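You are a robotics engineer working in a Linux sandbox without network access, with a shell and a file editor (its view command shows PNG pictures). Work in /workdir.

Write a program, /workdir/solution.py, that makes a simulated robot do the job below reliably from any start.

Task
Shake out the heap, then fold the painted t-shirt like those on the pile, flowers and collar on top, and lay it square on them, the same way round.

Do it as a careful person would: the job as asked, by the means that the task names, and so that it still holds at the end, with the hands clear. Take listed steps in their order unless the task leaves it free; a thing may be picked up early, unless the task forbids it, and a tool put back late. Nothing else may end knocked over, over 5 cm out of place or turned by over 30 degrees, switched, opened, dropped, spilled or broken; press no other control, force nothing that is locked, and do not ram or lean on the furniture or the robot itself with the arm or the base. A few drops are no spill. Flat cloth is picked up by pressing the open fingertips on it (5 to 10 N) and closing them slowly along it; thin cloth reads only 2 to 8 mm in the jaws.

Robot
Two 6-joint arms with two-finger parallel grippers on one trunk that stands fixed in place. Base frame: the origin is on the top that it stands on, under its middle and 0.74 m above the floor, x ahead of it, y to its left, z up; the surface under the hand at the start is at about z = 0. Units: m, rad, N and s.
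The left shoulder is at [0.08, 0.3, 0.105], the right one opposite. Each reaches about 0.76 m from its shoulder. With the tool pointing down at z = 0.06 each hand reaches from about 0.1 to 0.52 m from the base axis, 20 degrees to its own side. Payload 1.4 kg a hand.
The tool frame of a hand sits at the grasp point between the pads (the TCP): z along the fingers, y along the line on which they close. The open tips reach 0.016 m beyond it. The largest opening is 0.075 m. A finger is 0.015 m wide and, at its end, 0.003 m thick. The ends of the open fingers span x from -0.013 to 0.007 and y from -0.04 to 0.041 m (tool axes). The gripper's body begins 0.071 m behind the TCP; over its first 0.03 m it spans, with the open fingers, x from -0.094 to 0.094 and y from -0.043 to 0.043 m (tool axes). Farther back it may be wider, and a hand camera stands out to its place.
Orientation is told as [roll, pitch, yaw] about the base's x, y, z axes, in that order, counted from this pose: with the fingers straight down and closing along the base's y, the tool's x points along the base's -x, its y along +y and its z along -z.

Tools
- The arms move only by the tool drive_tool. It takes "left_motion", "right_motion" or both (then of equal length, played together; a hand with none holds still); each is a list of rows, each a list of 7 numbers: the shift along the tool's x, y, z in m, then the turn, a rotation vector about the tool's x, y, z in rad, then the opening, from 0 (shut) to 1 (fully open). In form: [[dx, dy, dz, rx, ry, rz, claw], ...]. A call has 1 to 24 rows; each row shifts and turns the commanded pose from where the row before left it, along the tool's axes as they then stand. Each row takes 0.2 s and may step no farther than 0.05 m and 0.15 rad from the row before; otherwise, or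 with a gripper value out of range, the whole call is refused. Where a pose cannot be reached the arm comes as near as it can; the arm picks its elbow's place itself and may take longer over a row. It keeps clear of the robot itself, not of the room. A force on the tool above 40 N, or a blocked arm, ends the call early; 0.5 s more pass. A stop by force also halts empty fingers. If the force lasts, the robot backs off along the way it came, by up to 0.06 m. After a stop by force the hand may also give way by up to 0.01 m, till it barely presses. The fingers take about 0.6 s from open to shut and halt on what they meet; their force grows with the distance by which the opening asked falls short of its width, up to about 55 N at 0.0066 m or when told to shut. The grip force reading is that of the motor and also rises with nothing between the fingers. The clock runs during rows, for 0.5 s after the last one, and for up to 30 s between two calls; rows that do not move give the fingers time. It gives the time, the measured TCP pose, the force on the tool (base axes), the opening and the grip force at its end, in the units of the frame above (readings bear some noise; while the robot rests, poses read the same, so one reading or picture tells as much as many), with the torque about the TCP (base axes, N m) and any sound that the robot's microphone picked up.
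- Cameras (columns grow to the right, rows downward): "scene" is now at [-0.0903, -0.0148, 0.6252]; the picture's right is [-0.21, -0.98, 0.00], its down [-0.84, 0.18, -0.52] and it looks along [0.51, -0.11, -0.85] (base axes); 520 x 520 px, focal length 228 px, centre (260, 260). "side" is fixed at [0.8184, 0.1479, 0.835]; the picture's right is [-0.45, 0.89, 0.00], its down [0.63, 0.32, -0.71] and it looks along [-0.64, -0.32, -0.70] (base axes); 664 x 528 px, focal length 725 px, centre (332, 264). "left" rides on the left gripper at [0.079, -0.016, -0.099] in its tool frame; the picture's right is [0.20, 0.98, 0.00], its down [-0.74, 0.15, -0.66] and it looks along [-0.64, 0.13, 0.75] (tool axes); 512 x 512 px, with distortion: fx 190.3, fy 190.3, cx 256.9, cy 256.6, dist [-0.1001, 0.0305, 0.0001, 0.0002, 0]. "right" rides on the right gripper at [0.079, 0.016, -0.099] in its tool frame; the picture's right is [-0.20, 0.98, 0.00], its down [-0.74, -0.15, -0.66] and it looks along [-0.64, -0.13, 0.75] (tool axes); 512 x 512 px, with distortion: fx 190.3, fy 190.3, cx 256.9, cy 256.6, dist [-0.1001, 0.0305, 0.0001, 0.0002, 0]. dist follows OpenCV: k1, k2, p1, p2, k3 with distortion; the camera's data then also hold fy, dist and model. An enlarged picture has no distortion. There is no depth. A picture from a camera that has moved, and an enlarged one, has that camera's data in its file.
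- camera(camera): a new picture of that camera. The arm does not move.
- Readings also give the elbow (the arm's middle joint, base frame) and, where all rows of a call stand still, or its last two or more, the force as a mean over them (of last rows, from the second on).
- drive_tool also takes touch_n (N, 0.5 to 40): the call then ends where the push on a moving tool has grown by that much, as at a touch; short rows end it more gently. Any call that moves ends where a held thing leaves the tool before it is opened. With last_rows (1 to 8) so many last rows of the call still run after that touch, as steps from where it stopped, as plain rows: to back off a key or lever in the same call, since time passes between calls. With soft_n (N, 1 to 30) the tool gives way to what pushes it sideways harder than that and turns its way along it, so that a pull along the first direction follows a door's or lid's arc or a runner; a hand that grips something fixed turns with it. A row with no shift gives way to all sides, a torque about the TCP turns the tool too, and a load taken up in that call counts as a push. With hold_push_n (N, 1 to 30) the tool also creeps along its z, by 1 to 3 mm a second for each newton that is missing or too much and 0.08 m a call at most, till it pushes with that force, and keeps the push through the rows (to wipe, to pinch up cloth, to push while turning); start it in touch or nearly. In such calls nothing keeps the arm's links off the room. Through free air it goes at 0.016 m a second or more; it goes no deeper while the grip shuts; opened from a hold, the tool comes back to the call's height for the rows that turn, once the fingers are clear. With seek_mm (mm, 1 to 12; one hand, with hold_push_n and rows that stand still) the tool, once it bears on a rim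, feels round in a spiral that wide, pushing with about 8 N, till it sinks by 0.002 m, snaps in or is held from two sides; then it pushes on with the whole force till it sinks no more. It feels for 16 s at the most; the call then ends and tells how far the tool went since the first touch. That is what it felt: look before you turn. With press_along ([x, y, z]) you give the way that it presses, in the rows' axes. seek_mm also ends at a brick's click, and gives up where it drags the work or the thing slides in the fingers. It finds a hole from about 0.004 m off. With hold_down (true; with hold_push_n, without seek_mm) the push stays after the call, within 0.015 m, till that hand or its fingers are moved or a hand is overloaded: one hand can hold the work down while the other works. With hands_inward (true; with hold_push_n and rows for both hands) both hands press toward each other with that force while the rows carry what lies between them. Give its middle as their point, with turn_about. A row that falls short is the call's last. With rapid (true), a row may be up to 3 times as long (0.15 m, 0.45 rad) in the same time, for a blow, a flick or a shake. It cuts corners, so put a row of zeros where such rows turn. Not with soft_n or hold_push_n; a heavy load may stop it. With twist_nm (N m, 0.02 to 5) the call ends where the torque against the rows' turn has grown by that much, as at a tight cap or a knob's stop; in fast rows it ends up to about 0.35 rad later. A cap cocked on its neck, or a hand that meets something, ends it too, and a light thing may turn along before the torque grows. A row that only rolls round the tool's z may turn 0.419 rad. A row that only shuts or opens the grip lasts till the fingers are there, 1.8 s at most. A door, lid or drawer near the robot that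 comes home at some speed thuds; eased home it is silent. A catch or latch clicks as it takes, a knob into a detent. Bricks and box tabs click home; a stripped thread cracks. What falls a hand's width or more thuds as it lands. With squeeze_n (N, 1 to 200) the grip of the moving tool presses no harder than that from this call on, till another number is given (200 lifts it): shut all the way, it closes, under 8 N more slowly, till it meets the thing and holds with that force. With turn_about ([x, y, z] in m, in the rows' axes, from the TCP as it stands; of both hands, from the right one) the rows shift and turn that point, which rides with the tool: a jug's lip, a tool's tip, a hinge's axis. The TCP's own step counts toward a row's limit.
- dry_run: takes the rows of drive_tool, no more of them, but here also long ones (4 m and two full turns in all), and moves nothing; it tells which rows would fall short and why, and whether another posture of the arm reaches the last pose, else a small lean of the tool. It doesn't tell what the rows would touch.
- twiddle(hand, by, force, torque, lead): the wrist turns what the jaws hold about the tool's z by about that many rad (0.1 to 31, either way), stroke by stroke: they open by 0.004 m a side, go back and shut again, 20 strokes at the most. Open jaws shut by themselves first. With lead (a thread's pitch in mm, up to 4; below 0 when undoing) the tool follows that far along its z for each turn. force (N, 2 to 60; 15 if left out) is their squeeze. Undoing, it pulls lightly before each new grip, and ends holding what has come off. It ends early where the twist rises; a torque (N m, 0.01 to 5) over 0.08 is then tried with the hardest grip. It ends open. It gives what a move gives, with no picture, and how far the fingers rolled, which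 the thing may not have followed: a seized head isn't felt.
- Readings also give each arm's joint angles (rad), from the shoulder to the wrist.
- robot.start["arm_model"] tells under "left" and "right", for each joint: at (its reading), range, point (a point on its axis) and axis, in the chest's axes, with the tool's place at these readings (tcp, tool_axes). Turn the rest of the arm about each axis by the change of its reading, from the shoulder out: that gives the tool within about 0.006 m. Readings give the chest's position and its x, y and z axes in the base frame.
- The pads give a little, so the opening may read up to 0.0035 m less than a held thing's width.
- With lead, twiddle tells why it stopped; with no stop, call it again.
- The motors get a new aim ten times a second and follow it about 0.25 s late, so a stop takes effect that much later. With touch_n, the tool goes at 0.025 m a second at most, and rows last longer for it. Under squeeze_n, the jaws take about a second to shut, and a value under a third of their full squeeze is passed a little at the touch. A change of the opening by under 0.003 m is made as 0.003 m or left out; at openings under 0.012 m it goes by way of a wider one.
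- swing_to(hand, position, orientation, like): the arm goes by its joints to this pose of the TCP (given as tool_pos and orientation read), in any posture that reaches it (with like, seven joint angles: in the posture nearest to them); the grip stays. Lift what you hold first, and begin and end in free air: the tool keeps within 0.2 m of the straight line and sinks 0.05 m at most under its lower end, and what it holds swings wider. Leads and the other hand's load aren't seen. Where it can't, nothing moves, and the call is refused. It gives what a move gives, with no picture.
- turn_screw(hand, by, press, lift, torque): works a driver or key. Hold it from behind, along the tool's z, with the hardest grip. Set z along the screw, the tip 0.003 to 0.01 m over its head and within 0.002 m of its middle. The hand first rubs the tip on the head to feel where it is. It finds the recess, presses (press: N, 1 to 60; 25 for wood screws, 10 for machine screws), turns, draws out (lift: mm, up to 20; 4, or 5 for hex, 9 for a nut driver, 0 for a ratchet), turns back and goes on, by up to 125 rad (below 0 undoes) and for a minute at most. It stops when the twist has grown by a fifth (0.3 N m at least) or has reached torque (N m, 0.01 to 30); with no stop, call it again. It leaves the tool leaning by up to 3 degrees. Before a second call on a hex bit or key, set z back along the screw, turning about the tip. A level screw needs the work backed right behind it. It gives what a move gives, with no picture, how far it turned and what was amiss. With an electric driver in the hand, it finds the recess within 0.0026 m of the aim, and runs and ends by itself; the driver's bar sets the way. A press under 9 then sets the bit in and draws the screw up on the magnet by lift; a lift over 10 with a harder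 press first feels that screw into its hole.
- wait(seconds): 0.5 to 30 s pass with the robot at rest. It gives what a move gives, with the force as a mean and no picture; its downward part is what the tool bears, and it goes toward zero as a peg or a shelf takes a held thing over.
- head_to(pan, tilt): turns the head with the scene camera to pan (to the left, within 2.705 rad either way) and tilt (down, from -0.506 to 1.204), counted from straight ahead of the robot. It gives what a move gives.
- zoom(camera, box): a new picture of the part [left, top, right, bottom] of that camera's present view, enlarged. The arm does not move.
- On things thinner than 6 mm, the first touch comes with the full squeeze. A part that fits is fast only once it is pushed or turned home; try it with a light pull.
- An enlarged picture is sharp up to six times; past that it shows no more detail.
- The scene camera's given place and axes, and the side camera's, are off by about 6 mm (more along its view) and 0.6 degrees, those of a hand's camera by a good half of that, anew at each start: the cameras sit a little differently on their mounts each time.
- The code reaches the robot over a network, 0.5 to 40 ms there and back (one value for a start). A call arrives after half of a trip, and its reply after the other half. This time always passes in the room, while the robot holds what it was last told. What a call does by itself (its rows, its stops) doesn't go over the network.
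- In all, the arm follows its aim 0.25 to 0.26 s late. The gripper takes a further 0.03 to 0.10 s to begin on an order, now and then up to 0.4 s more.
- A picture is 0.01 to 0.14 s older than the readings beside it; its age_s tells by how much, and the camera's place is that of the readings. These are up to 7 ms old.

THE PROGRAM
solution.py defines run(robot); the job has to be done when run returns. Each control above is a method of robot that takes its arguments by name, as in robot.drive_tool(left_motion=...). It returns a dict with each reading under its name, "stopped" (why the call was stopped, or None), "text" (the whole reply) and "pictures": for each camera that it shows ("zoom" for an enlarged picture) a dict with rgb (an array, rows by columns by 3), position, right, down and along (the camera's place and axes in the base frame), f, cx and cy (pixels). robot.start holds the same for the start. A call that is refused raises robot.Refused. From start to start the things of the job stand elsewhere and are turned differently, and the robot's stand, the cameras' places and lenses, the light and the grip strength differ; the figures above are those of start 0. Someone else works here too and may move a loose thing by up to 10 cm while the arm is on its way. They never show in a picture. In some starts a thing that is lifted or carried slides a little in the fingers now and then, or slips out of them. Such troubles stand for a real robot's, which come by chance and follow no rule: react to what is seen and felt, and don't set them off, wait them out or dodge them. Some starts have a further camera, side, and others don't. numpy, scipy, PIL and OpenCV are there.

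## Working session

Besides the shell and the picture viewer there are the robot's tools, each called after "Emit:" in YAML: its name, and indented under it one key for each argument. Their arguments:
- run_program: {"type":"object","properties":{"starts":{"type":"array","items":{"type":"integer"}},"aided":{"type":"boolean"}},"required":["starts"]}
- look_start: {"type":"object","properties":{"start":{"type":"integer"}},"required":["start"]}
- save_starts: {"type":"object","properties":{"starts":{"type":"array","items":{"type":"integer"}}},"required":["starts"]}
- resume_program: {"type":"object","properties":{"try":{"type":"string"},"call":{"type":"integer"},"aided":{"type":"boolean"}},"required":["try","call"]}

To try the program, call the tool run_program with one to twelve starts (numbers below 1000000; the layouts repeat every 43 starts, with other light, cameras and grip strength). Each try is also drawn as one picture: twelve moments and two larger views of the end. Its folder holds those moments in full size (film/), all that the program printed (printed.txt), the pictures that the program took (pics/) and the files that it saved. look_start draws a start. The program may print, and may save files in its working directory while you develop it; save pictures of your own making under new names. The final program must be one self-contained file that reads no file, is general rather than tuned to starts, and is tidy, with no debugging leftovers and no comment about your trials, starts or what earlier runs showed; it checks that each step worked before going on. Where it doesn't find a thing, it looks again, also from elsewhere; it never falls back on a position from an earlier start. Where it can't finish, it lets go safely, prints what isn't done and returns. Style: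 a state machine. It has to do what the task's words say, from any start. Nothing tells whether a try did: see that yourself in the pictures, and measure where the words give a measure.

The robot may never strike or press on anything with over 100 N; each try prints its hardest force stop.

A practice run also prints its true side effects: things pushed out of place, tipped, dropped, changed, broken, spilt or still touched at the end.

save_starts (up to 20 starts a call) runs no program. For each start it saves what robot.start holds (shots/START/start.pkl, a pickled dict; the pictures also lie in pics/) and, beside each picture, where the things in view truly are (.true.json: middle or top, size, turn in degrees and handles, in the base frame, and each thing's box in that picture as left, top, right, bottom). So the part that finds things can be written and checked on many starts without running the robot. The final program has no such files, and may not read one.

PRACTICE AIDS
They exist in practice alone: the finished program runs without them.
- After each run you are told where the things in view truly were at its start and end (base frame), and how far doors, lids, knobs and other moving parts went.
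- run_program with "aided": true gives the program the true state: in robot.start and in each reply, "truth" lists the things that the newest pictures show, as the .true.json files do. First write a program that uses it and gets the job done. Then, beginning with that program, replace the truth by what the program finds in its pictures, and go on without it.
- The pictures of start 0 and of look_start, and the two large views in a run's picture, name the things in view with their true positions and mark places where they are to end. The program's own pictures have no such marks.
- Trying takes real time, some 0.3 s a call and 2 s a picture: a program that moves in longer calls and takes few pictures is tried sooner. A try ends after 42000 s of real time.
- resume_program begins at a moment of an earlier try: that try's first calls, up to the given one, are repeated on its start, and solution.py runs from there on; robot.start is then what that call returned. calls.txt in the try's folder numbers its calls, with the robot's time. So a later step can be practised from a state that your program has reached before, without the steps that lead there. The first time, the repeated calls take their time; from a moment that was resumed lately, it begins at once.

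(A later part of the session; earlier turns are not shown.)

View /workdir/dev/m.png

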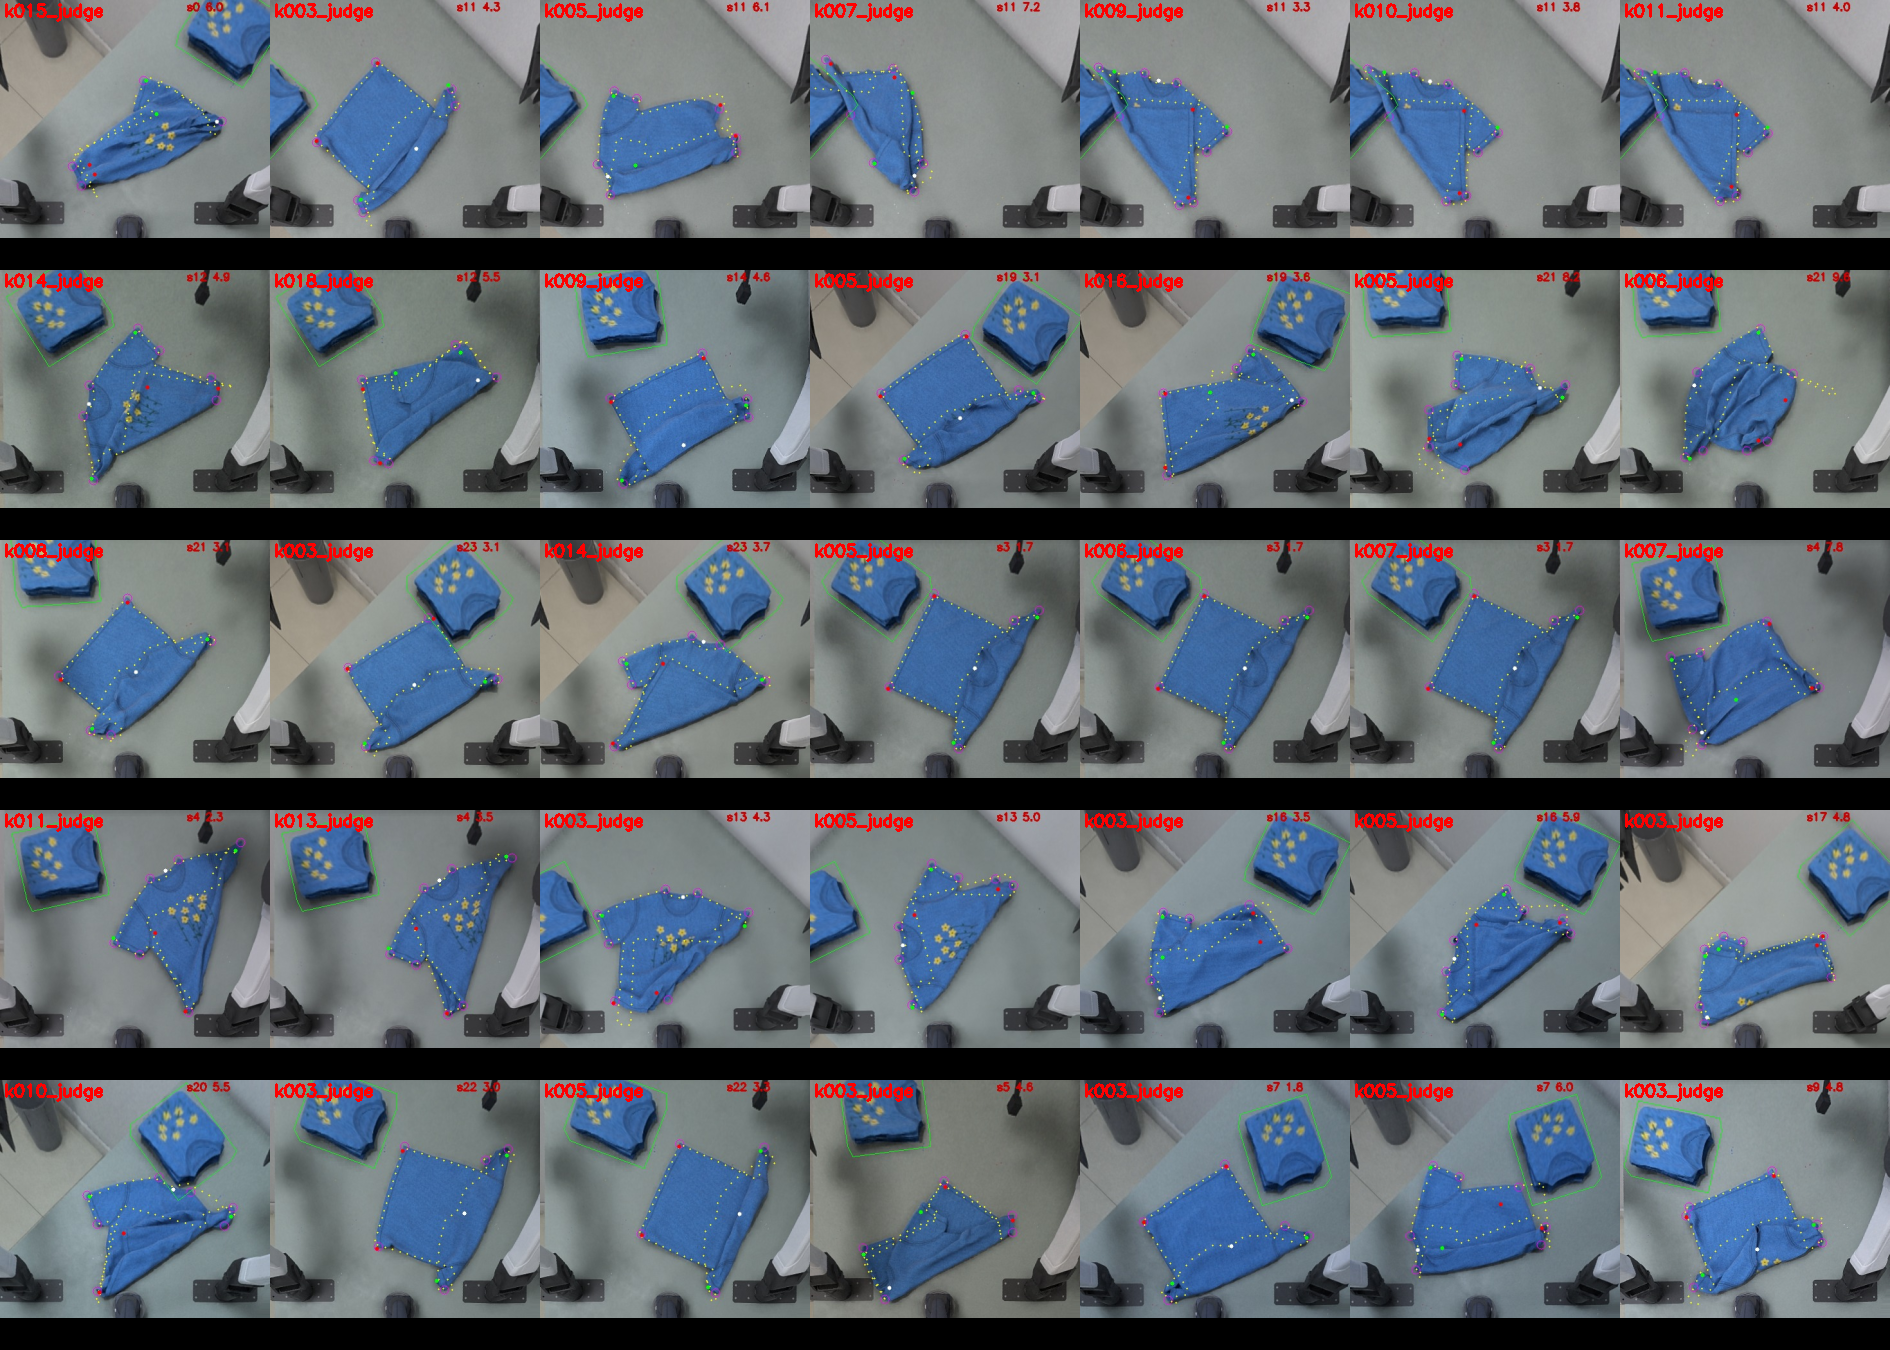

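```bash
cd /workdir/dev; wc -l p?.py e3.py e5.py; cat mk.sh; cat e3.py; cat e5.py; cat sm.sh
```

```text
   256 p1.py
   490 p2.py
   401 p3.py
   433 p4.py
   400 p5.py
   127 e3.py
     9 e5.py
  2116 total
#!/bin/bash
cd /workdir/dev; cat p[0-9].py hook.py "$@" > ../solution.py; python3 -m py_compile ../solution.py && echo built
def _mark(im,g,lie):
    P=lambda c:np.round(g.cell(c)[...,::-1]).astype(np.int32)
    for p in P(lie.placed(lie.fit,lie.RIM)): cv2.circle(im,tuple(p.tolist()),1,(255,255,0),-1)
def _plain(o,skip): return {k:v for k,v in vars(o).items() if k not in skip}
class Dev(Job):
    def __init__(s,robot):
        s.robot=robot;super().__init__(robot);s.state='start'
    @classmethod
    def resumed(cls,robot,run,pkl):
        c=pickle.load(open(f'/workdir/runs/{run}/cal.pkl','rb'));d=pickle.load(open(f'/workdir/runs/{run}/{pkl}.pkl','rb'));pickle.dump(c,open('cal.pkl','wb'))
        def init(e,robot):
            e.robot=robot;e.error,e.table_blue,e.whole=c['err'],c['tb'],c['whole'];r=c['room'];e.room=Room(r['normals'],r['offsets'],r['walled'])
            if not c.get('v2'): e.error=(e.error.reshape(2,3)@camera_axes(e.whole)).ravel()
        Eye.__init__=init
        if 'arms' in d: robot.start=dict(d['arms']['reply'])
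        s=cls(robot);robot.n=d['n'];s.arms.error=c['aerr'];s.pile=Pile.__new__(Pile);vars(s.pile).update(d['pile']);s.pile.eye=s.eye;s.room.pile=s.pile;s.pile.covered=False
        if 'arms' in d: vars(s.arms).update(d['arms']);vars(s).update(d['job'])
        else:
            for h in HANDS: s.arms.rests[h]=s.arms.pose(h);s.arms.jaw[h]=0.04
        if 'gauge' in c: s.gauge=Gauge.__new__(Gauge);vars(s.gauge).update(c['gauge'],eye=s.eye,pile=s.pile)
        return s
    def regauge(s):
        if not s.gauge:
            s.gauge=Gauge(s.eye,s.pile);c=pickle.load(open('cal.pkl','rb'));c['gauge']=_plain(s.gauge,['eye','pile']);pickle.dump(c,open('cal.pkl','wb'))
    def relief(s,pts,yellow):
        G=Grid((-0.16,0.16),(-0.16,0.16),0.002);o=np.argsort(pts[:,2]);k=np.round(G.cell(pts[o])).astype(int).clip(0,G.shape[0]-1)
        h=np.zeros(G.shape);h[k[:,0],k[:,1]]=pts[o,2];h=np.where(h>0,h,cv2.dilate(h,np.ones((3,3))))
        im=cv2.applyColorMap(((h-0.02)/0.09*255).clip(0,255).astype('u1'),cv2.COLORMAP_TURBO)[...,::-1]*(h>0)[...,None]
        y=k[yellow[o]];im[y[:,0],y[:,1]]=255;im=cv2.resize(im,None,fx=3,fy=3,interpolation=0)
        Q=lambda c:np.round(3*G.cell((np.array(c)[...,:2]-s.pile.middle)@s.pile.axes)[...,::-1]+1).astype('i4');t=s.robot.shirt()
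        if t:
            T=sorted([x for x in s.robot.truth if x['name'].startswith('folded')],key=lambda x:-x['centre'][2])[0]
            cv2.polylines(im,[Q(np.array(T['centre'][:2])+spun(np.array([[1,1],[1,-1],[-1,-1],[-1,1]])*[.0945,.1145],np.radians(np.array(T['yaw']))))],True,(255,255,255),1)
            for q in t['corners']+[t['neck']]: cv2.circle(im,Q(q).tolist(),4,(255,0,255),-1)
            for q in t['own_corners']: cv2.circle(im,Q(q).tolist(),4,(0,0,0),1)
        keep('relief',im);pickle.dump((pts,yellow,s.robot.truth,_plain(s.pile,['eye']),s.G),open(f'k{_count[0]:03d}_relief.pkl','wb'))
    def look(s):
        g=super().look();t=s.robot.shirt()
        im=g.view.rgb.copy();P=lambda c:tuple(s.grid.cell(c)[::-1].astype(int).tolist())
        for c,d,_ in g.corners: cv2.circle(im,P(c),7,(255,0,255),1)
        cv2.drawContours(im,cv2.findContours(s.pile.mask(s.grid).astype('u1'),0,1)[0],-1,(0,255,0),1)
        txt=''
        if s.state=='judge' and s.grid.area(g.mask)>0.05:
            lie=Lie(g);_mark(im,s.grid,lie);txt=f'{lie.misfit*1000:.1f}'
        if t:
            for i,c in enumerate(t['own_corners']+[t['neck']]): cv2.circle(im,P(c),3,[(255,0,0),(255,0,0),(0,255,0),(0,255,0),(255,255,255)][i],-1)
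            print('TRUTH',t['own_corners'],t['neck'],t['lies_open'],t['top_z'])
        print('LOOK',s.state,txt,'area',round(s.grid.area(g.mask),3),'pile',s.pile.middle,round(np.degrees(s.pile.angle)))
        im=im[70:440,110:530].copy();cv2.putText(im,f's{START} {txt}',(290,16),0,0.55,(200,0,0),2)
        s.save(im,g.view.picture)
        return g
    def save(s,im,pic):
        keep(s.state,im,dict(pic=pic,truth=s.robot.truth,pile=_plain(s.pile,['eye']),n=s.robot.n,
            arms=dict(_plain(s.arms,['robot','room','reach']),reply={k:v for k,v in s.arms.reply.items() if k!='pictures'}),job={k:v for k,v in vars(s).items() if k in('collar','folds','holds','holding','tugs')}))
    def survey(s):
        out=super().survey();eye,arms=s.eye,s.arms
        pickle.dump(dict(err=eye.error,aerr=arms.error,tb=eye.table_blue,room=_plain(eye.room,['pile']),whole=eye.whole,pile=_plain(s.pile,['eye']),v2=True,gauge=_plain(s.gauge,['eye','pile'])),open('cal.pkl','wb'))
        return out
    def site(s,*a):
        t=time.process_time();o=super().site(*a);print('SITE',list(a[0]),o[0].origin,np.degrees(o[0].angle).round(),round(o[1],2),'cpu',round(time.process_time()-t,2));return o
    def snap(s,name='hang'):
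        keep(name,s.robot.camera(camera='scene')['pictures']['scene']['rgb'][:400,60:460])
    def shake(s,*a):
        super().shake(*a)
        if len(s.holding)==2 and SNAP: s.snap()
    def tauten(s,g,*a):
        o=super().tauten(g,*a);print('SPAN',round(o+norm(g['left'][0]-g['right'][0]),3),[attitude(h,*g[h][:2]).round(1).tolist() for h in HANDS],'w',[s.arms.width(h) for h in HANDS]);return o
    def judge(s):
        o=super().judge()
        if s.folds>=2: b=s.box;print('BOX',b.frame.origin,np.degrees(b.frame.angle).round(),np.round([2*b.width,2*b.length,b.fill,b.bulge],3))
        return o
    def hanging(s):
        p=np.mean([s.arms.pose(h)[0] for h in s.holding],0)
        keep('carry',s.eye.close_up([p+[x,y,z] for x in(-.15,.15) for y in(-.15,.15) for z in(0.03,-0.3)])['rgb'])
    def inspect(s):
        s.arms.park();pic=s.eye.view(s.pile.middle,0.22).picture;t=s.robot.shirt()
        if t:
            P=sorted([x for x in s.robot.truth if x['name'].startswith('folded')],key=lambda x:-x['centre'][2])[0];A=turn(2,np.radians(P['yaw']))[:2,:2]
            o=lambda c:(1000*np.r_[(np.array(c[:2])-P['centre'][:2])@A,c[2]]).round().astype(int).tolist()
            print('FINAL',t);print('OWN corners',[o(c) for c in t['corners']],'neck',o(t['neck']),'hem,cuffs',[o(c) for c in t['own_corners']],'top',t['top_z'],'est',o([*s.pile.middle,0]))
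        s.save(pic['rgb'],pic);G=s.gauge.pictures();s.gauge.pictures=lambda:G;m=s.gauge.measure();del s.gauge.pictures;s.G=G;s.relief(*m);s.gauge.measure=lambda:m
        try: o=super().inspect()
        finally: del s.gauge.measure
        v=s.verdict;print('CHECK flanks',(v.flanks*1000).round().tolist(),'off',(v.offsets*1000).round(),'bulge',(v.bulges*1000).round(),np.round(list(v.measures.values()),1),'OK' if o is None else 'REDO')
        return o
    def pinch(s,grips,*a,**k):
        print('PINCH',{h:(p[:2],attitude(h,p,R).round(2)) for h,(p,R) in grips.items()});super().pinch(grips,*a,**k)
        if s.state in CAMS: s.cams()
    def best_course(s,*a):
        o=super().best_course(*a)
        if s.state=='fold_half':
            A=turn(2,s.box.frame.angle)
            for h,g in o[1].items():
                R=o[2][-3][h][1];print('  LANDING',h,'x',round(s.box.frame.own(g.point)[0],3),'closing',(g.axes[:,1]@A).round(2),'collar dir',(R@g.axes.T@A[:,1]@A).round(2),'fingers',(R[:,2]@A).round(2))
        return o
    def cams(s):
        keep('cams',np.hstack([s.robot.camera(camera=h)['pictures'][h]['rgb'][100:400,160:360] for h in HANDS]))
    def release(s,*h,**k):
        if s.state in CAMS: s.cams()
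        super().release(*h,**k)
_plan,_best,_play=Arms.plan,Arms.choose,Arms.play
_faults=[]
def _logged(s,legs,*a):
    out=_plan(s,legs,*a);_faults.append((round(float(out[2]),3),{h:w[-1][0].round(2) for h,w in out[0].items()}))
    return out
def _moved(s,routes,**k):
    _faults.clear()
    try: return _best(s,routes,**k)
    finally:
        if _faults[-1][0]>0.004: print('  faults',[f for f,_ in _faults],_faults[0][1])
def _played(s,ways,*a):
    _play(s,ways,*a);print('  [lag',*[(1000*(s.aim(h)[0]-s.pose(h)[0])).round() for h in ways],'tip',*[s.pose(h)[0] for h in ways],0)
Arms.plan,Arms.choose,Arms.play=_logged,_moved,_played
SNAP=True;CAMS=()
def drive(job,state,steps,until=()):
    import traceback
    for _ in range(steps):
        if state is None or state.__name__ in until: break
        job.state=state.__name__;print('STATE',job.state,'call',job.robot.n,'t',job.robot.clock,'wall',round(time.time()-job.robot.t0))
        try: state=state()
        except Setback as e:
            print('SETBACK',e);job.failed.append(state);state=job.recover if job.failed.count(state)<8 else None
        except Exception:
            print(traceback.format_exc());break
        if time.time()-job.robot.t0>WALL and job.state=='judge' and state.__name__ not in LATE: break
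WALL=6000;LATE=('fold_half','stack','inspect')
RUN=int((re.findall(r'(\d+)_start',os.getcwd()) or [0])[-1])
SNAP=False;WALL=4200
class X(Dev):
    def judge(s):
        o=super().judge()
        if s.folds>1 and o!=s.inspect: keep('top',s.eye.view(s.sight.middle,0.24 if s.folds<3 else 0.17).picture['rgb'])
        return o
def run(robot):
    job=X(Spy(robot))
    drive(job,job.survey,70)
#!/bin/bash
# one line per run
for d in "$@"; do echo "== $(basename $d)"; grep -E '^(STATE|SETBACK|LOOK judge|BOX|OWN|Trace|SPAN|KEEP.*judge|NOT|CHECK)' $d/log.txt | sed -E 's/ call.*//; s/^STATE //; s/LOOK judge ([0-9.]*) area ([0-9.]*).*/[\1]/; s/^SPAN ([0-9.]*).*/sp\1/; s/^KEEP k0*([0-9]*)_judge ([0-9]*)/k\1@\2/' | grep -v '^judge' | tr '\n' ' '; echo; done
```

```bash
cd /workdir/dev; cat p5.py
```

```text
# ----------------------------------------------------------------- the job

class Job(Bench):
    """The state machine: each state is a method that gives the next one."""
    MOST_STEPS = 150
    WIDTH = 0.19
    SLEEVE = (0.2, -0.045)
    # The outline of the shirt once it is laid down by a corner of its hem (y below 0) and the cuff across from that.
    DIAGONAL = np.array([(0.02, 0.25), (0.02, 0.08), (0.02, -0.08), (0.02, -0.25), (0.11, -0.2), (0.21, -0.14), (0.3, -0.125),
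                         (0.29, 0.0), (0.26, 0.09), (0.19, 0.17), (0.11, 0.22), (0.16, 0.08), (0.16, -0.07)])
    # Out, down and back over the fold: distance ahead and height of the shoulder and of the hem's corner, and their span.
    FLING = np.array([(0.12, 0.455, 0.12, 0.385, 0.394), (0.285, 0.43, 0.235, 0.38, 0.392), (0.265, 0.35, 0.22, 0.33, 0.395),
                      (0.08, 0.194, 0.07, 0.19, 0.4), (-0.03, 0.107, -0.035, 0.11, 0.395), (-0.105, 0.044, -0.11, 0.045, 0.38),
                      (-0.075, 0.049, -0.08, 0.05, 0.375), (-0.04, 0.02, -0.045, 0.02, 0.375)])

    def __init__(self, robot):
        super().__init__(robot)
        self.folds, self.collar, self.holds = 0, None, {}
        self.tried, self.known, self.tugs = [], False, 0
        self.failed, self.undone = [], "the shirt is not folded"

    def run(self):
        """Go from state to state till the shirt lies neatly on the pile, or trying on makes no sense."""
        state = self.survey
        for _ in range(self.MOST_STEPS):
            try:
                state = state()
            except Exception as trouble:
                print(f"{state.__name__}: {trouble}")
                self.failed.append(state)
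                state = self.recover if self.failed.count(state) < 8 else None
            if state is None:
                break
        if self.undone:
            for last_step in (self.put_down, self.arms.park):
                with suppress(Setback, self.arms.robot.Refused):
                    last_step()
            print("Not done:", self.undone)

    def rest_clear_of(self, points):
        for hand in HANDS:
            self.arms.find_rest(hand, self.eye, points)
        self.arms.park()

    def survey(self):
        """Take the arms out of the way, find the errors of arms and camera, and find the pile."""
        cloth = np.zeros(self.grid.shape, bool)
        for _ in range(3):
            cloth |= self.eye.view().cloth & (self.room.inside(self.grid.xy) > 0)
            self.rest_clear_of(at(self.grid.xy[morph(cloth, cv2.MORPH_DILATE, 12)][::150], 0.02))
        calibrate(self.arms, self.eye)
        self.pile = self.room.pile = Pile(self.eye, self.eye.view())
        self.rest_clear_of(self.pile.points())
        self.gauge = Gauge(self.eye, self.pile)
        return self.judge

    def recover(self):
        self.put_down()
        return self.judge if self.gauge else self.search

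    def search(self):
        """Turn the head and move the arms, to see the table from elsewhere."""
        self.failed.append(self.search)
        count = self.failed.count(self.search)
        if count > 4:
            return None
        self.eye.face(0.15 * count * (-1) ** count)
        hiding = [self.eye.onto_table(self.arms.balls(hand)[7:]) for hand in HANDS]
        self.rest_clear_of(np.vstack([at(np.vstack(hiding), 0), *([self.pile.points()] if self.pile else [])]))
        return self.judge if self.gauge else self.survey

    def judge(self):
        """Look how the shirt lies and choose what to do with it; the last fold begun may or may not have been made."""
        self.arms.park()
        try:
            self.sight = sight = self.look()
        except Setback:
            return self.search if self.inspect in self.failed else self.inspect
        area = self.grid.area(sight.mask)
        if self.pile.covered and area < 0.025 and self.inspect not in self.failed:
            return self.inspect
        self.lie = lie = Lie(sight)
        self.known = self.folds < 2 and lie.misfit < (0.01 if area > 0.085 else 0.0075)
        if self.folds >= 2:
            self.box = (Box, Packet)[self.folds - 2](self.eye.at_height(sight.rim, 0.011 * (self.folds - 1)), self.collar)
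            self.collar = self.box.collar
        choices = ((self.stack, self.folds == 3 and self.box.fits()),
                   (self.fold_half, self.folds == 2 and self.box.fits()),
                   (self.fold_side, self.folds in (1, 2) and lie.misfit < 0.0045 and lie.side_fold() is not None),
                   (self.spread, self.known))
        return self.first_of(*(state for state, fits in choices if fits), *[self.rehang] * int(self.known))

    def first_of(self, *states):
        """The first of the states that has not failed too often; else the shirt is shaken out anew."""
        return next((state for state in states if self.failed.count(state) < 3), self.take_corner)

    @property
    def hem_hand(self):
        """The hand on whose side the hem must lie for the folded shirt to face as those on the pile do."""
        return "right" if self.pile.axes[1, 1] < 0 else "left"

    @property
    def deeper(self):
        """How much farther from its edge the cloth is pinched after failures."""
        return 0.006 * min(len(self.failed), 2)

    def laid(self, folds=0):
        self.release(*HANDS)
        self.folds, self.failed = folds, []
        return self.judge

    # Shaking out: the lowest point of hanging cloth is one of its corners.

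    def pinch_corner(self, corners, hand):
        """Pinch the first of the corners that the hand can take, if any; a corner is a point and the way inward from it."""
        for point, inward in corners:
            choices = self.grips({hand: (point, across(inward))})
            grips, cost = min(choices, key=lambda choice: choice[1] + choice[0][hand].axes[:2, 0] @ inward)
            if cost < 5:
                self.tried.append(point[:2])
                self.holds[hand] = grips[hand].axes, inward
                self.pinch(grips)
                return True
        return False

    def take_first(self, *rounds):
        """Pinch a corner in the first round of corners and hands that allows it, with the hand that can best lay the shirt out."""
        self.folds, plans = 0, {hand: self.plan_trail(hand) for hand in HANDS}
        for corners, hands in rounds:
            for hand in sorted(hands, key=lambda hand: plans[hand][2] + self.room.hemmed_in[hand]):
                if self.pinch_corner(corners, hand):
                    self.trail = hand, *plans[hand][:2]
                    return self.shake_out
        raise Setback("no corner of the shirt is in reach")

    def take_corner(self):
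        """Pinch a corner of the shirt on the table: a far and sharp one, a new one, and if it can be told one that suits the hand."""
        sight, lie = self.sight, self.lie

        def rank(corner):
            return 2 * corner[2] - norm(corner[0] - sight.middle) + sum(norm(corner[0] - old) < 0.05 for old in self.tried[-3:])

        def free(name):
            spots = [spot for spot in np.array(lie.SPOTS[name]) * [[1, 1], [-1, 1]] if self.known and self.take_corner not in self.failed and lie.lies_free(spot)]
            return [corner for corner in corners if any(norm(lie.placed(lie.fit, spot[None])[0] - corner[0][:2]) < 0.06 for spot in spots)]

        corners = [(at(self.eye.at_height(point, 0.015) + (0.025 + self.deeper) * inward, 0), inward) for point, inward, _ in sorted(sight.corners, key=rank)]
        return self.take_first((free("hem"), [self.hem_hand]), (free("cuff"), [OTHER[self.hem_hand]]), (free("hem") + corners, HANDS),
                               ([(at(sight.middle, 0), heading(0.0))], HANDS))

    def take_off(self):
        """Pinch the shirt that lies amiss on the pile."""
        corners = sorted(self.verdict.holds(), key=lambda corner: sum(norm(corner[0][:2] - old) < 0.03 for old in self.tried[-3:]))
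        return self.take_first((corners, HANDS))

    def plan_trail(self, hand):
        """A way for one hand to lay the hanging shirt's tail where the other can pinch it; its site and cost."""
        way = np.linspace([0.08, 0.0, 0.53], [-0.37, 0.0, 0.2], 4)
        tail = np.array([[0.0, 0.0, 0.0], [-0.1, 0.07, 0.0], [-0.1, -0.07, 0.0], [-0.2, 0.06, 0.0], [-0.2, -0.06, 0.0], [-0.28, 0.0, 0.0]])
        site, cost = self.site({hand: way}, tail, np.arange(-50, 51, 10) - 90 * SIDE[hand], {OTHER[hand]: tail[:3]})
        return {hand: site(way)}, site, cost

    def shake_out(self):
        """Hang the shirt from one hand, shake it, lay its tail on the table and pinch that with the other."""
        hand, ways, site = self.trail
        self.undone = "the shirt is not folded"
        self.hoist(ways)
        self.shake(at(-heading(site.angle), 0), 3)
        self.arms.move(*self.along(ways, 0.07)[1:])
        self.check_hold()
        corners = sorted((corner for corner in self.look().corners if norm(corner[0] - site.origin) < 0.3),
                         key=lambda corner: 0.1 * corner[2] - corner[0] @ heading(site.angle))
        if not self.pinch_corner([(at(point + 0.02 * inward, 0), inward) for point, inward, _ in corners[:2]], OTHER[hand]):
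            raise Setback("the shirt's tail is out of reach")
        return self.lay_across

    def rehang(self):
        """Take a corner of the hem in the hand that is to hold it, and the cuff across from it in the other."""
        for side in (1, -1):
            spots = {self.hem_hand: self.spot("hem", -side), OTHER[self.hem_hand]: self.spot("cuff", side)}
            if all(spots.values()):
                grips, cost = self.grips(spots)[0]
                if cost < 5:
                    self.folds, self.holds = 0, {hand: (grips[hand].axes, -across(spots[hand][1])) for hand in HANDS}
                    self.pinch(grips)
                    return self.lay_across
        return self.take_corner

    def go_slung(self, ways):
        """Take the cloth that both hands hold to the first points of the ways; gives the goals along them."""
        goals, _ = self.arms.attitudes(*self.slung({hand: self.arms.aim(hand) for hand in HANDS}, self.holds, ways))
        self.arms.move(*through(goals[:3], 0.07))
        self.check_hold()
        return goals[2:]

    def lay_across(self):
        """Hang the shirt taut between both hands, shake it and lay it down."""
        def level(span):
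            return {hand: np.array([[0.0, SIDE[hand] * span / 2, 0.14]]) for hand in HANDS}

        site, _ = self.site(level(0.5), [(x, y, 0) for x in (-0.08, 0.08) for y in (-0.2, 0, 0.2)], np.arange(-40, 41, 10), {})
        span = float(np.clip(norm(self.arms.pose("left")[0] - self.arms.pose("right")[0]), 0.3, 0.42))
        span += self.tauten(self.go_slung(site.ways(level(span)))[0], 0.5, 0.06)
        height = np.interp(span, [0.35, 0.47], [0.47, 0.35])
        hem_hand = self.hem_hand
        ways = {hand: np.linspace([height - 0.02, SIDE[hand] * span / 2, height], [0.0, SIDE[hand] * span / 2, 0.04 + 0.03 * (hand != hem_hand)], 4)
                for hand in HANDS}
        later = {hem_hand: ways[hem_hand][-1] * [0, 1, 0] - [[0, 0, 0], [0.02, 0, 0]], OTHER[hem_hand]: np.array([[0.28, 0.0, 0.0]])}
        site, _ = self.site(ways, at(self.DIAGONAL * [1, -SIDE[hem_hand]], 0), np.arange(-80, 81, 4), later)
        goals = self.go_slung(site.ways(ways))
        self.shake(at(-heading(site.angle), 0), 2)
        self.arms.move(*through(goals[1:], 0.06))
        self.check_hold()
        self.tried += [point[:2] for point, _, _ in goals[-1].values()]
        return self.laid()

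    # Spreading and folding

    def spot(self, name, side):
        """Where and how to pinch a point of the pattern, or None if it does not lie free."""
        lie, sight = self.lie, self.sight
        own = np.array(lie.SPOTS[name]) * [side, 1]
        if not lie.lies_free(own):
            return None
        point, inner = lie.placed(lie.fit, np.array([own, own + 0.01 * np.array(lie.INWARD[name]) * [side, 1]]))
        if name == "shoulder":
            inward = unit(inner - point)
            return at(sight.rim[norm(sight.rim - point).argmin()] + (0.016 + self.deeper) * inward, 0), across(inward)
        tip, inward, _ = min(sight.corners, key=lambda corner: norm(corner[0] - point))
        return (at(tip + (0.02 + self.deeper) * inward, 0), across(inward)) if norm(tip - point) < 0.05 else None

    def spread(self):
        """Hang the shirt by one side and fling it down; if it comes to lie on its face, fold that side over too."""
        lie, hem_hand, options = self.lie, self.hem_hand, []
        for side in (1, -1):
            spots = self.spot("hem", side), self.spot("shoulder", side)
            if not all(spots):
                continue
            inward = np.diff(lie.placed(lie.fit, np.array([[0.08 * side, -0.1], [0.07 * side, -0.1]])), axis=0)[0]
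            doubled = lie.turned_over(np.array([0.24 * side, -0.1])) != lie.turned_over(np.array([0.08 * side, -0.1]))
            choices = self.grips({hem_hand: spots[0], OTHER[hem_hand]: spots[1]})
            grips, cost = choices[0]
            edge = unit((grips["left"].point - grips["right"].point)[:2])
            flips = across(inward) @ edge < 0 and not doubled
            if cost < 6:
                options.append((0.3 * cost - 1.5 * flips + doubled, choices, edge, flips))
        if not options:
            return self.first_of(self.rehang)
        _, choices, edge, flips = min(options, key=lambda option: option[0])
        ways, site = self.plan_spread(hem_hand)
        _, grips, goals = self.best_course(choices, lambda grips: self.slung(
            {hand: (point + 0.025 * UP, axes) for hand, (point, axes) in grips.items()},
            {hand: (grip.axes, -SIDE[hand] * edge) for hand, grip in grips.items()}, ways))
        self.folds = 0
        self.pinch(grips)
        self.arms.move(*through(goals[:2], 0.07))
        goals, extra = goals[2:], self.tauten(goals[2], 0.42, 0.02)
        self.shake(at(heading(site.angle), 0), 1)
        chest = np.mgrid[-0.08:0.08:0.008, -0.08:0.08:0.008].reshape(2, -1).T
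        hem, top = ways[hem_hand][0], ways[OTHER[hem_hand]][0]
        folding = flips and self.eye.sees_flowers(top + (chest[:, :1] + 0.11) * unit(hem - top) + (chest[:, 1:] - 0.15) * UP)
        courses = [self.widened(goals, share * extra) for share in (1, 0.5, 0)]
        self.arms.move_best([*through(each[1:-3], 0.13), *through(each[-3:-2], 0.06)] for each in courses)
        if folding:
            self.arms.move_best(through(each[-2:]) for each in courses)
        self.check_hold()
        return self.laid(int(folding))

    def plan_spread(self, hem_hand):
        """The hands' ways out, down and back over the fold, at a site that also suits the later folds."""
        top = -SIDE[hem_hand]
        top_x, top_z, hem_x, hem_z, span = self.FLING.T
        ways = {hem_hand: np.c_[hem_x, (-0.014 - span / 2) * top, hem_z], OTHER[hem_hand]: np.c_[top_x, (span / 2 - 0.014) * top, top_z]}
        cloth = np.array([(-0.1, 0.2), (-0.1, 0), (-0.1, -0.215), (0.03, -0.215), (0.16, -0.215), (0.16, -0.14), (0.16, -0.07),
                          (0.16, 0.0), (0.2, 0.04), (0.24, 0.11), (0.15, 0.18), (0.03, 0.215), (-0.08, -0.29), (0.08, -0.29)]) * [1, top]
        ends = [[0.0, 0.21 * top, 0.0], [0.0, -0.245 * top, 0.0]]
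        later = {hem_hand: np.array([[0.14, -0.175 * top, 0], *ends]), OTHER[hem_hand]: np.array([[0.195, 0.14 * top, 0], *ends])}

        haul = Haul(self)

        def trouble(site):
            def pinching(x, y, closing, slack):
                spots = [(site([side * x, y * top, 0]), spun(np.array([side * closing, top]), site.angle)) for side in (1, -1)]
                return np.minimum(*[self.rough_costs(each, slack) for each in self.either_way(*spots)])

            folded = at(site([0.0, -0.155 * top, 0.0]), site.angle + np.pi * (top > 0))
            return 0.5 * (pinching(0.065, 0.18, 0.0, 0.9) + pinching(0.066, -0.265, 0.0, 3.0) + pinching(0.07, -0.055, 0.0, 0.9) + haul.trouble(folded))

        site, _ = self.site(ways, at(cloth, 0), np.arange(-60, 91, 5), later, trouble)
        return site.ways(ways), site

    def within(self, point, height, inset=0.021, spread=0.0):
        """The nearest place at which fingertips, spread to both sides, stand so far within the shirt, whose edge lies at a height."""
        depth = self.grid.depth(self.grid.fill(self.eye.at_height(self.sight.rim, height)))
        places = self.grid.xy[depth >= inset]
        places = places[self.grid.sample(depth, [places + spread, places - spread]).min(0) >= inset]
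        return at(places[norm(places - point[:2]).argmin()], 0)

    def fold_side(self):
        """Fold the second side over by its hem and its sleeve, a little farther at the hem, which is to lie hidden."""
        lie = self.lie
        side, outward = -lie.side_fold(), -heading(lie.fit[3])
        shirt, self.collar = Site(lie.fit[:2], lie.fit[2]), side * across(outward)
        line = 0.75 * self.WIDTH + (outward @ lie.unfolded(np.array([0.0, -0.1])) - lie.fit[4]) / 2
        hem, sleeve = (self.within(shirt([x * side, y, 0]), 0.003) for x, y in ((0.18, -0.44), self.SLEEVE))

        def target(point):
            along = (point - (hem + sleeve) / 2)[:2] @ self.collar
            return point + at(2 * (line - 0.009 + 0.04 * along - point[:2] @ outward) * outward + 0.04 * along * self.collar, 0)

        self.folds = 2
        self.fold(self.grips(*self.either_way((hem, outward), (sleeve, outward)), slack=0.9), target, 0.036)
        return self.judge

    def fold_half(self):
        """Fold the collar down over the hem by the shoulders, with the flaps that lie on them.

        Cloth beyond the fingers would stay curled back, so they pinch as near the corners as both their tips allow.
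        """
        box, frame = self.box, self.box.frame
        level, line = box.length - 0.04 - self.deeper, box.length - 0.038 - self.pile.size[1]

        def cornered(grip):
            edge = frame([np.sign(frame.own(grip.point)[0]) * box.width, level, 0])
            return Grip(self.within(edge, 0.012, 0.009 + self.deeper / 2, self.JAW / 2 * grip.axes[:2, 1]), grip.axes)

        def target(point):
            x, y = frame.own(point)
            return frame([1.06 * x, 2 * line - y, 0.01])

        spots = [(self.within(frame([side * box.width, level, 0]), 0.012), spun(self.collar, np.array(0.25 * side))) for side in (-1, 1)]
        choices = self.grips(*self.either_way(*spots), slack=0.9)
        self.fold([({hand: cornered(grip) for hand, grip in grips.items()}, cost) for grips, cost in choices], target, 0.055, 0.9)
        self.folds, self.collar = 3, -self.collar
        return self.judge

    def stack(self):
        """Draw the folded shirt by the ends of its fold onto the pile, or first to where the hands can change sides.

        The hands lean a little, so that the lower layers do not slip away under their outer fingers.
        """
        box, haul = self.box, Haul(self)
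        length = self.pile.size[1] / 2
        frame = Site(box.frame([0, length - box.length, 0])[:2], box.frame.angle)
        scoop = Rotation.from_rotvec(-0.06 * at(across(self.collar), 0)).as_matrix()

        def scooping(side):
            spots = {hand: (frame([side * SIDE[hand] * (box.width - 0.022), 0.019 + self.deeper / 2 - length, 0]), -self.collar) for hand in HANDS}
            return [({hand: Grip(point, scoop @ axes) for hand, (point, axes) in grips.items()}, cost) for grips, cost in self.grips(spots, slack=0.8)]

        def course(grips):
            ways, poses, heights = {}, route.poses, route.heights
            for hand, grip in grips.items():
                held = at(frame.own(self.anchor(grip, self.collar)), 0) * [1.04, 1, 1] - [0, 0.02, 0]
                ways[hand] = np.vstack([at(grip.point, heights[0]), self.pile.over(haul.tips(hand, at(Site(poses[1:, :2], poses[1:, 2])(held), heights[1:])))])
            return ways, {hand: turn(2, poses[:, 2] - poses[0, 2]) @ grip.axes for hand, grip in grips.items()}

        plans, choices = [], {side: scooping(side) for side in (1, -1)}
        for route in haul.routes(np.r_[frame.origin, frame.angle], {side: each[0][1] for side, each in choices.items()}):
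            if any(plan[0] < route.cost + 3 for plan in plans):
                break
            with suppress(Setback):
                cost, grips, goals = self.best_course(choices[route.side], course)
                plans.append((route.cost + cost / 2, route, grips, goals))
        if not plans:
            raise Setback("there is no way onto the pile")
        _, route, grips, goals = min(plans, key=lambda plan: plan[0])
        self.pinch(grips, 0.001 if self.failed.count(self.stack) > 1 else 0.003)
        self.arms.move(*through(goals[:-3]))
        self.check_hold()
        self.arms.move_true(through(goals[-3:-2]))
        self.arms.move_true(through(goals[-2:]))
        self.collar = across(heading(route.poses[-1, 2]))
        self.release(*HANDS)
        self.tugs = 0
        return self.inspect if route.ends_on_pile else self.judge

    def inspect(self):
        """Measure the shirt on the pile, and unless it lies neatly, put it straight or take it off again."""
        self.arms.park()
        self.verdict = Verdict(self.pile, *self.gauge.measure())
        flaws = self.verdict.flaws()
        self.undone = flaws and "the shirt is on the pile, but " + ", ".join(flaws)
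        if not flaws:
            return None
        return self.tug if self.tugs < 1 and self.verdict.remedy() else self.take_off

    def tug(self):
        """Draw an end of the shirt that lies askew on the pile sideways into place."""
        self.tugs += 1
        point, shift = self.verdict.remedy()
        grips, cost = self.grips(*({hand: (point, self.pile.axes[:, 1])} for hand in HANDS), slack=0.9)[0]
        if cost > 12:
            raise Setback("the shirt's edge is out of reach")
        self.pinch(grips)
        self.arms.move_true(through([dict.fromkeys(grips, (point + 1.15 * shift + rise * UP, None, None)) for rise in (0.035, 0.02)], 0.02))
        self.release(*grips)
        return self.inspect
```

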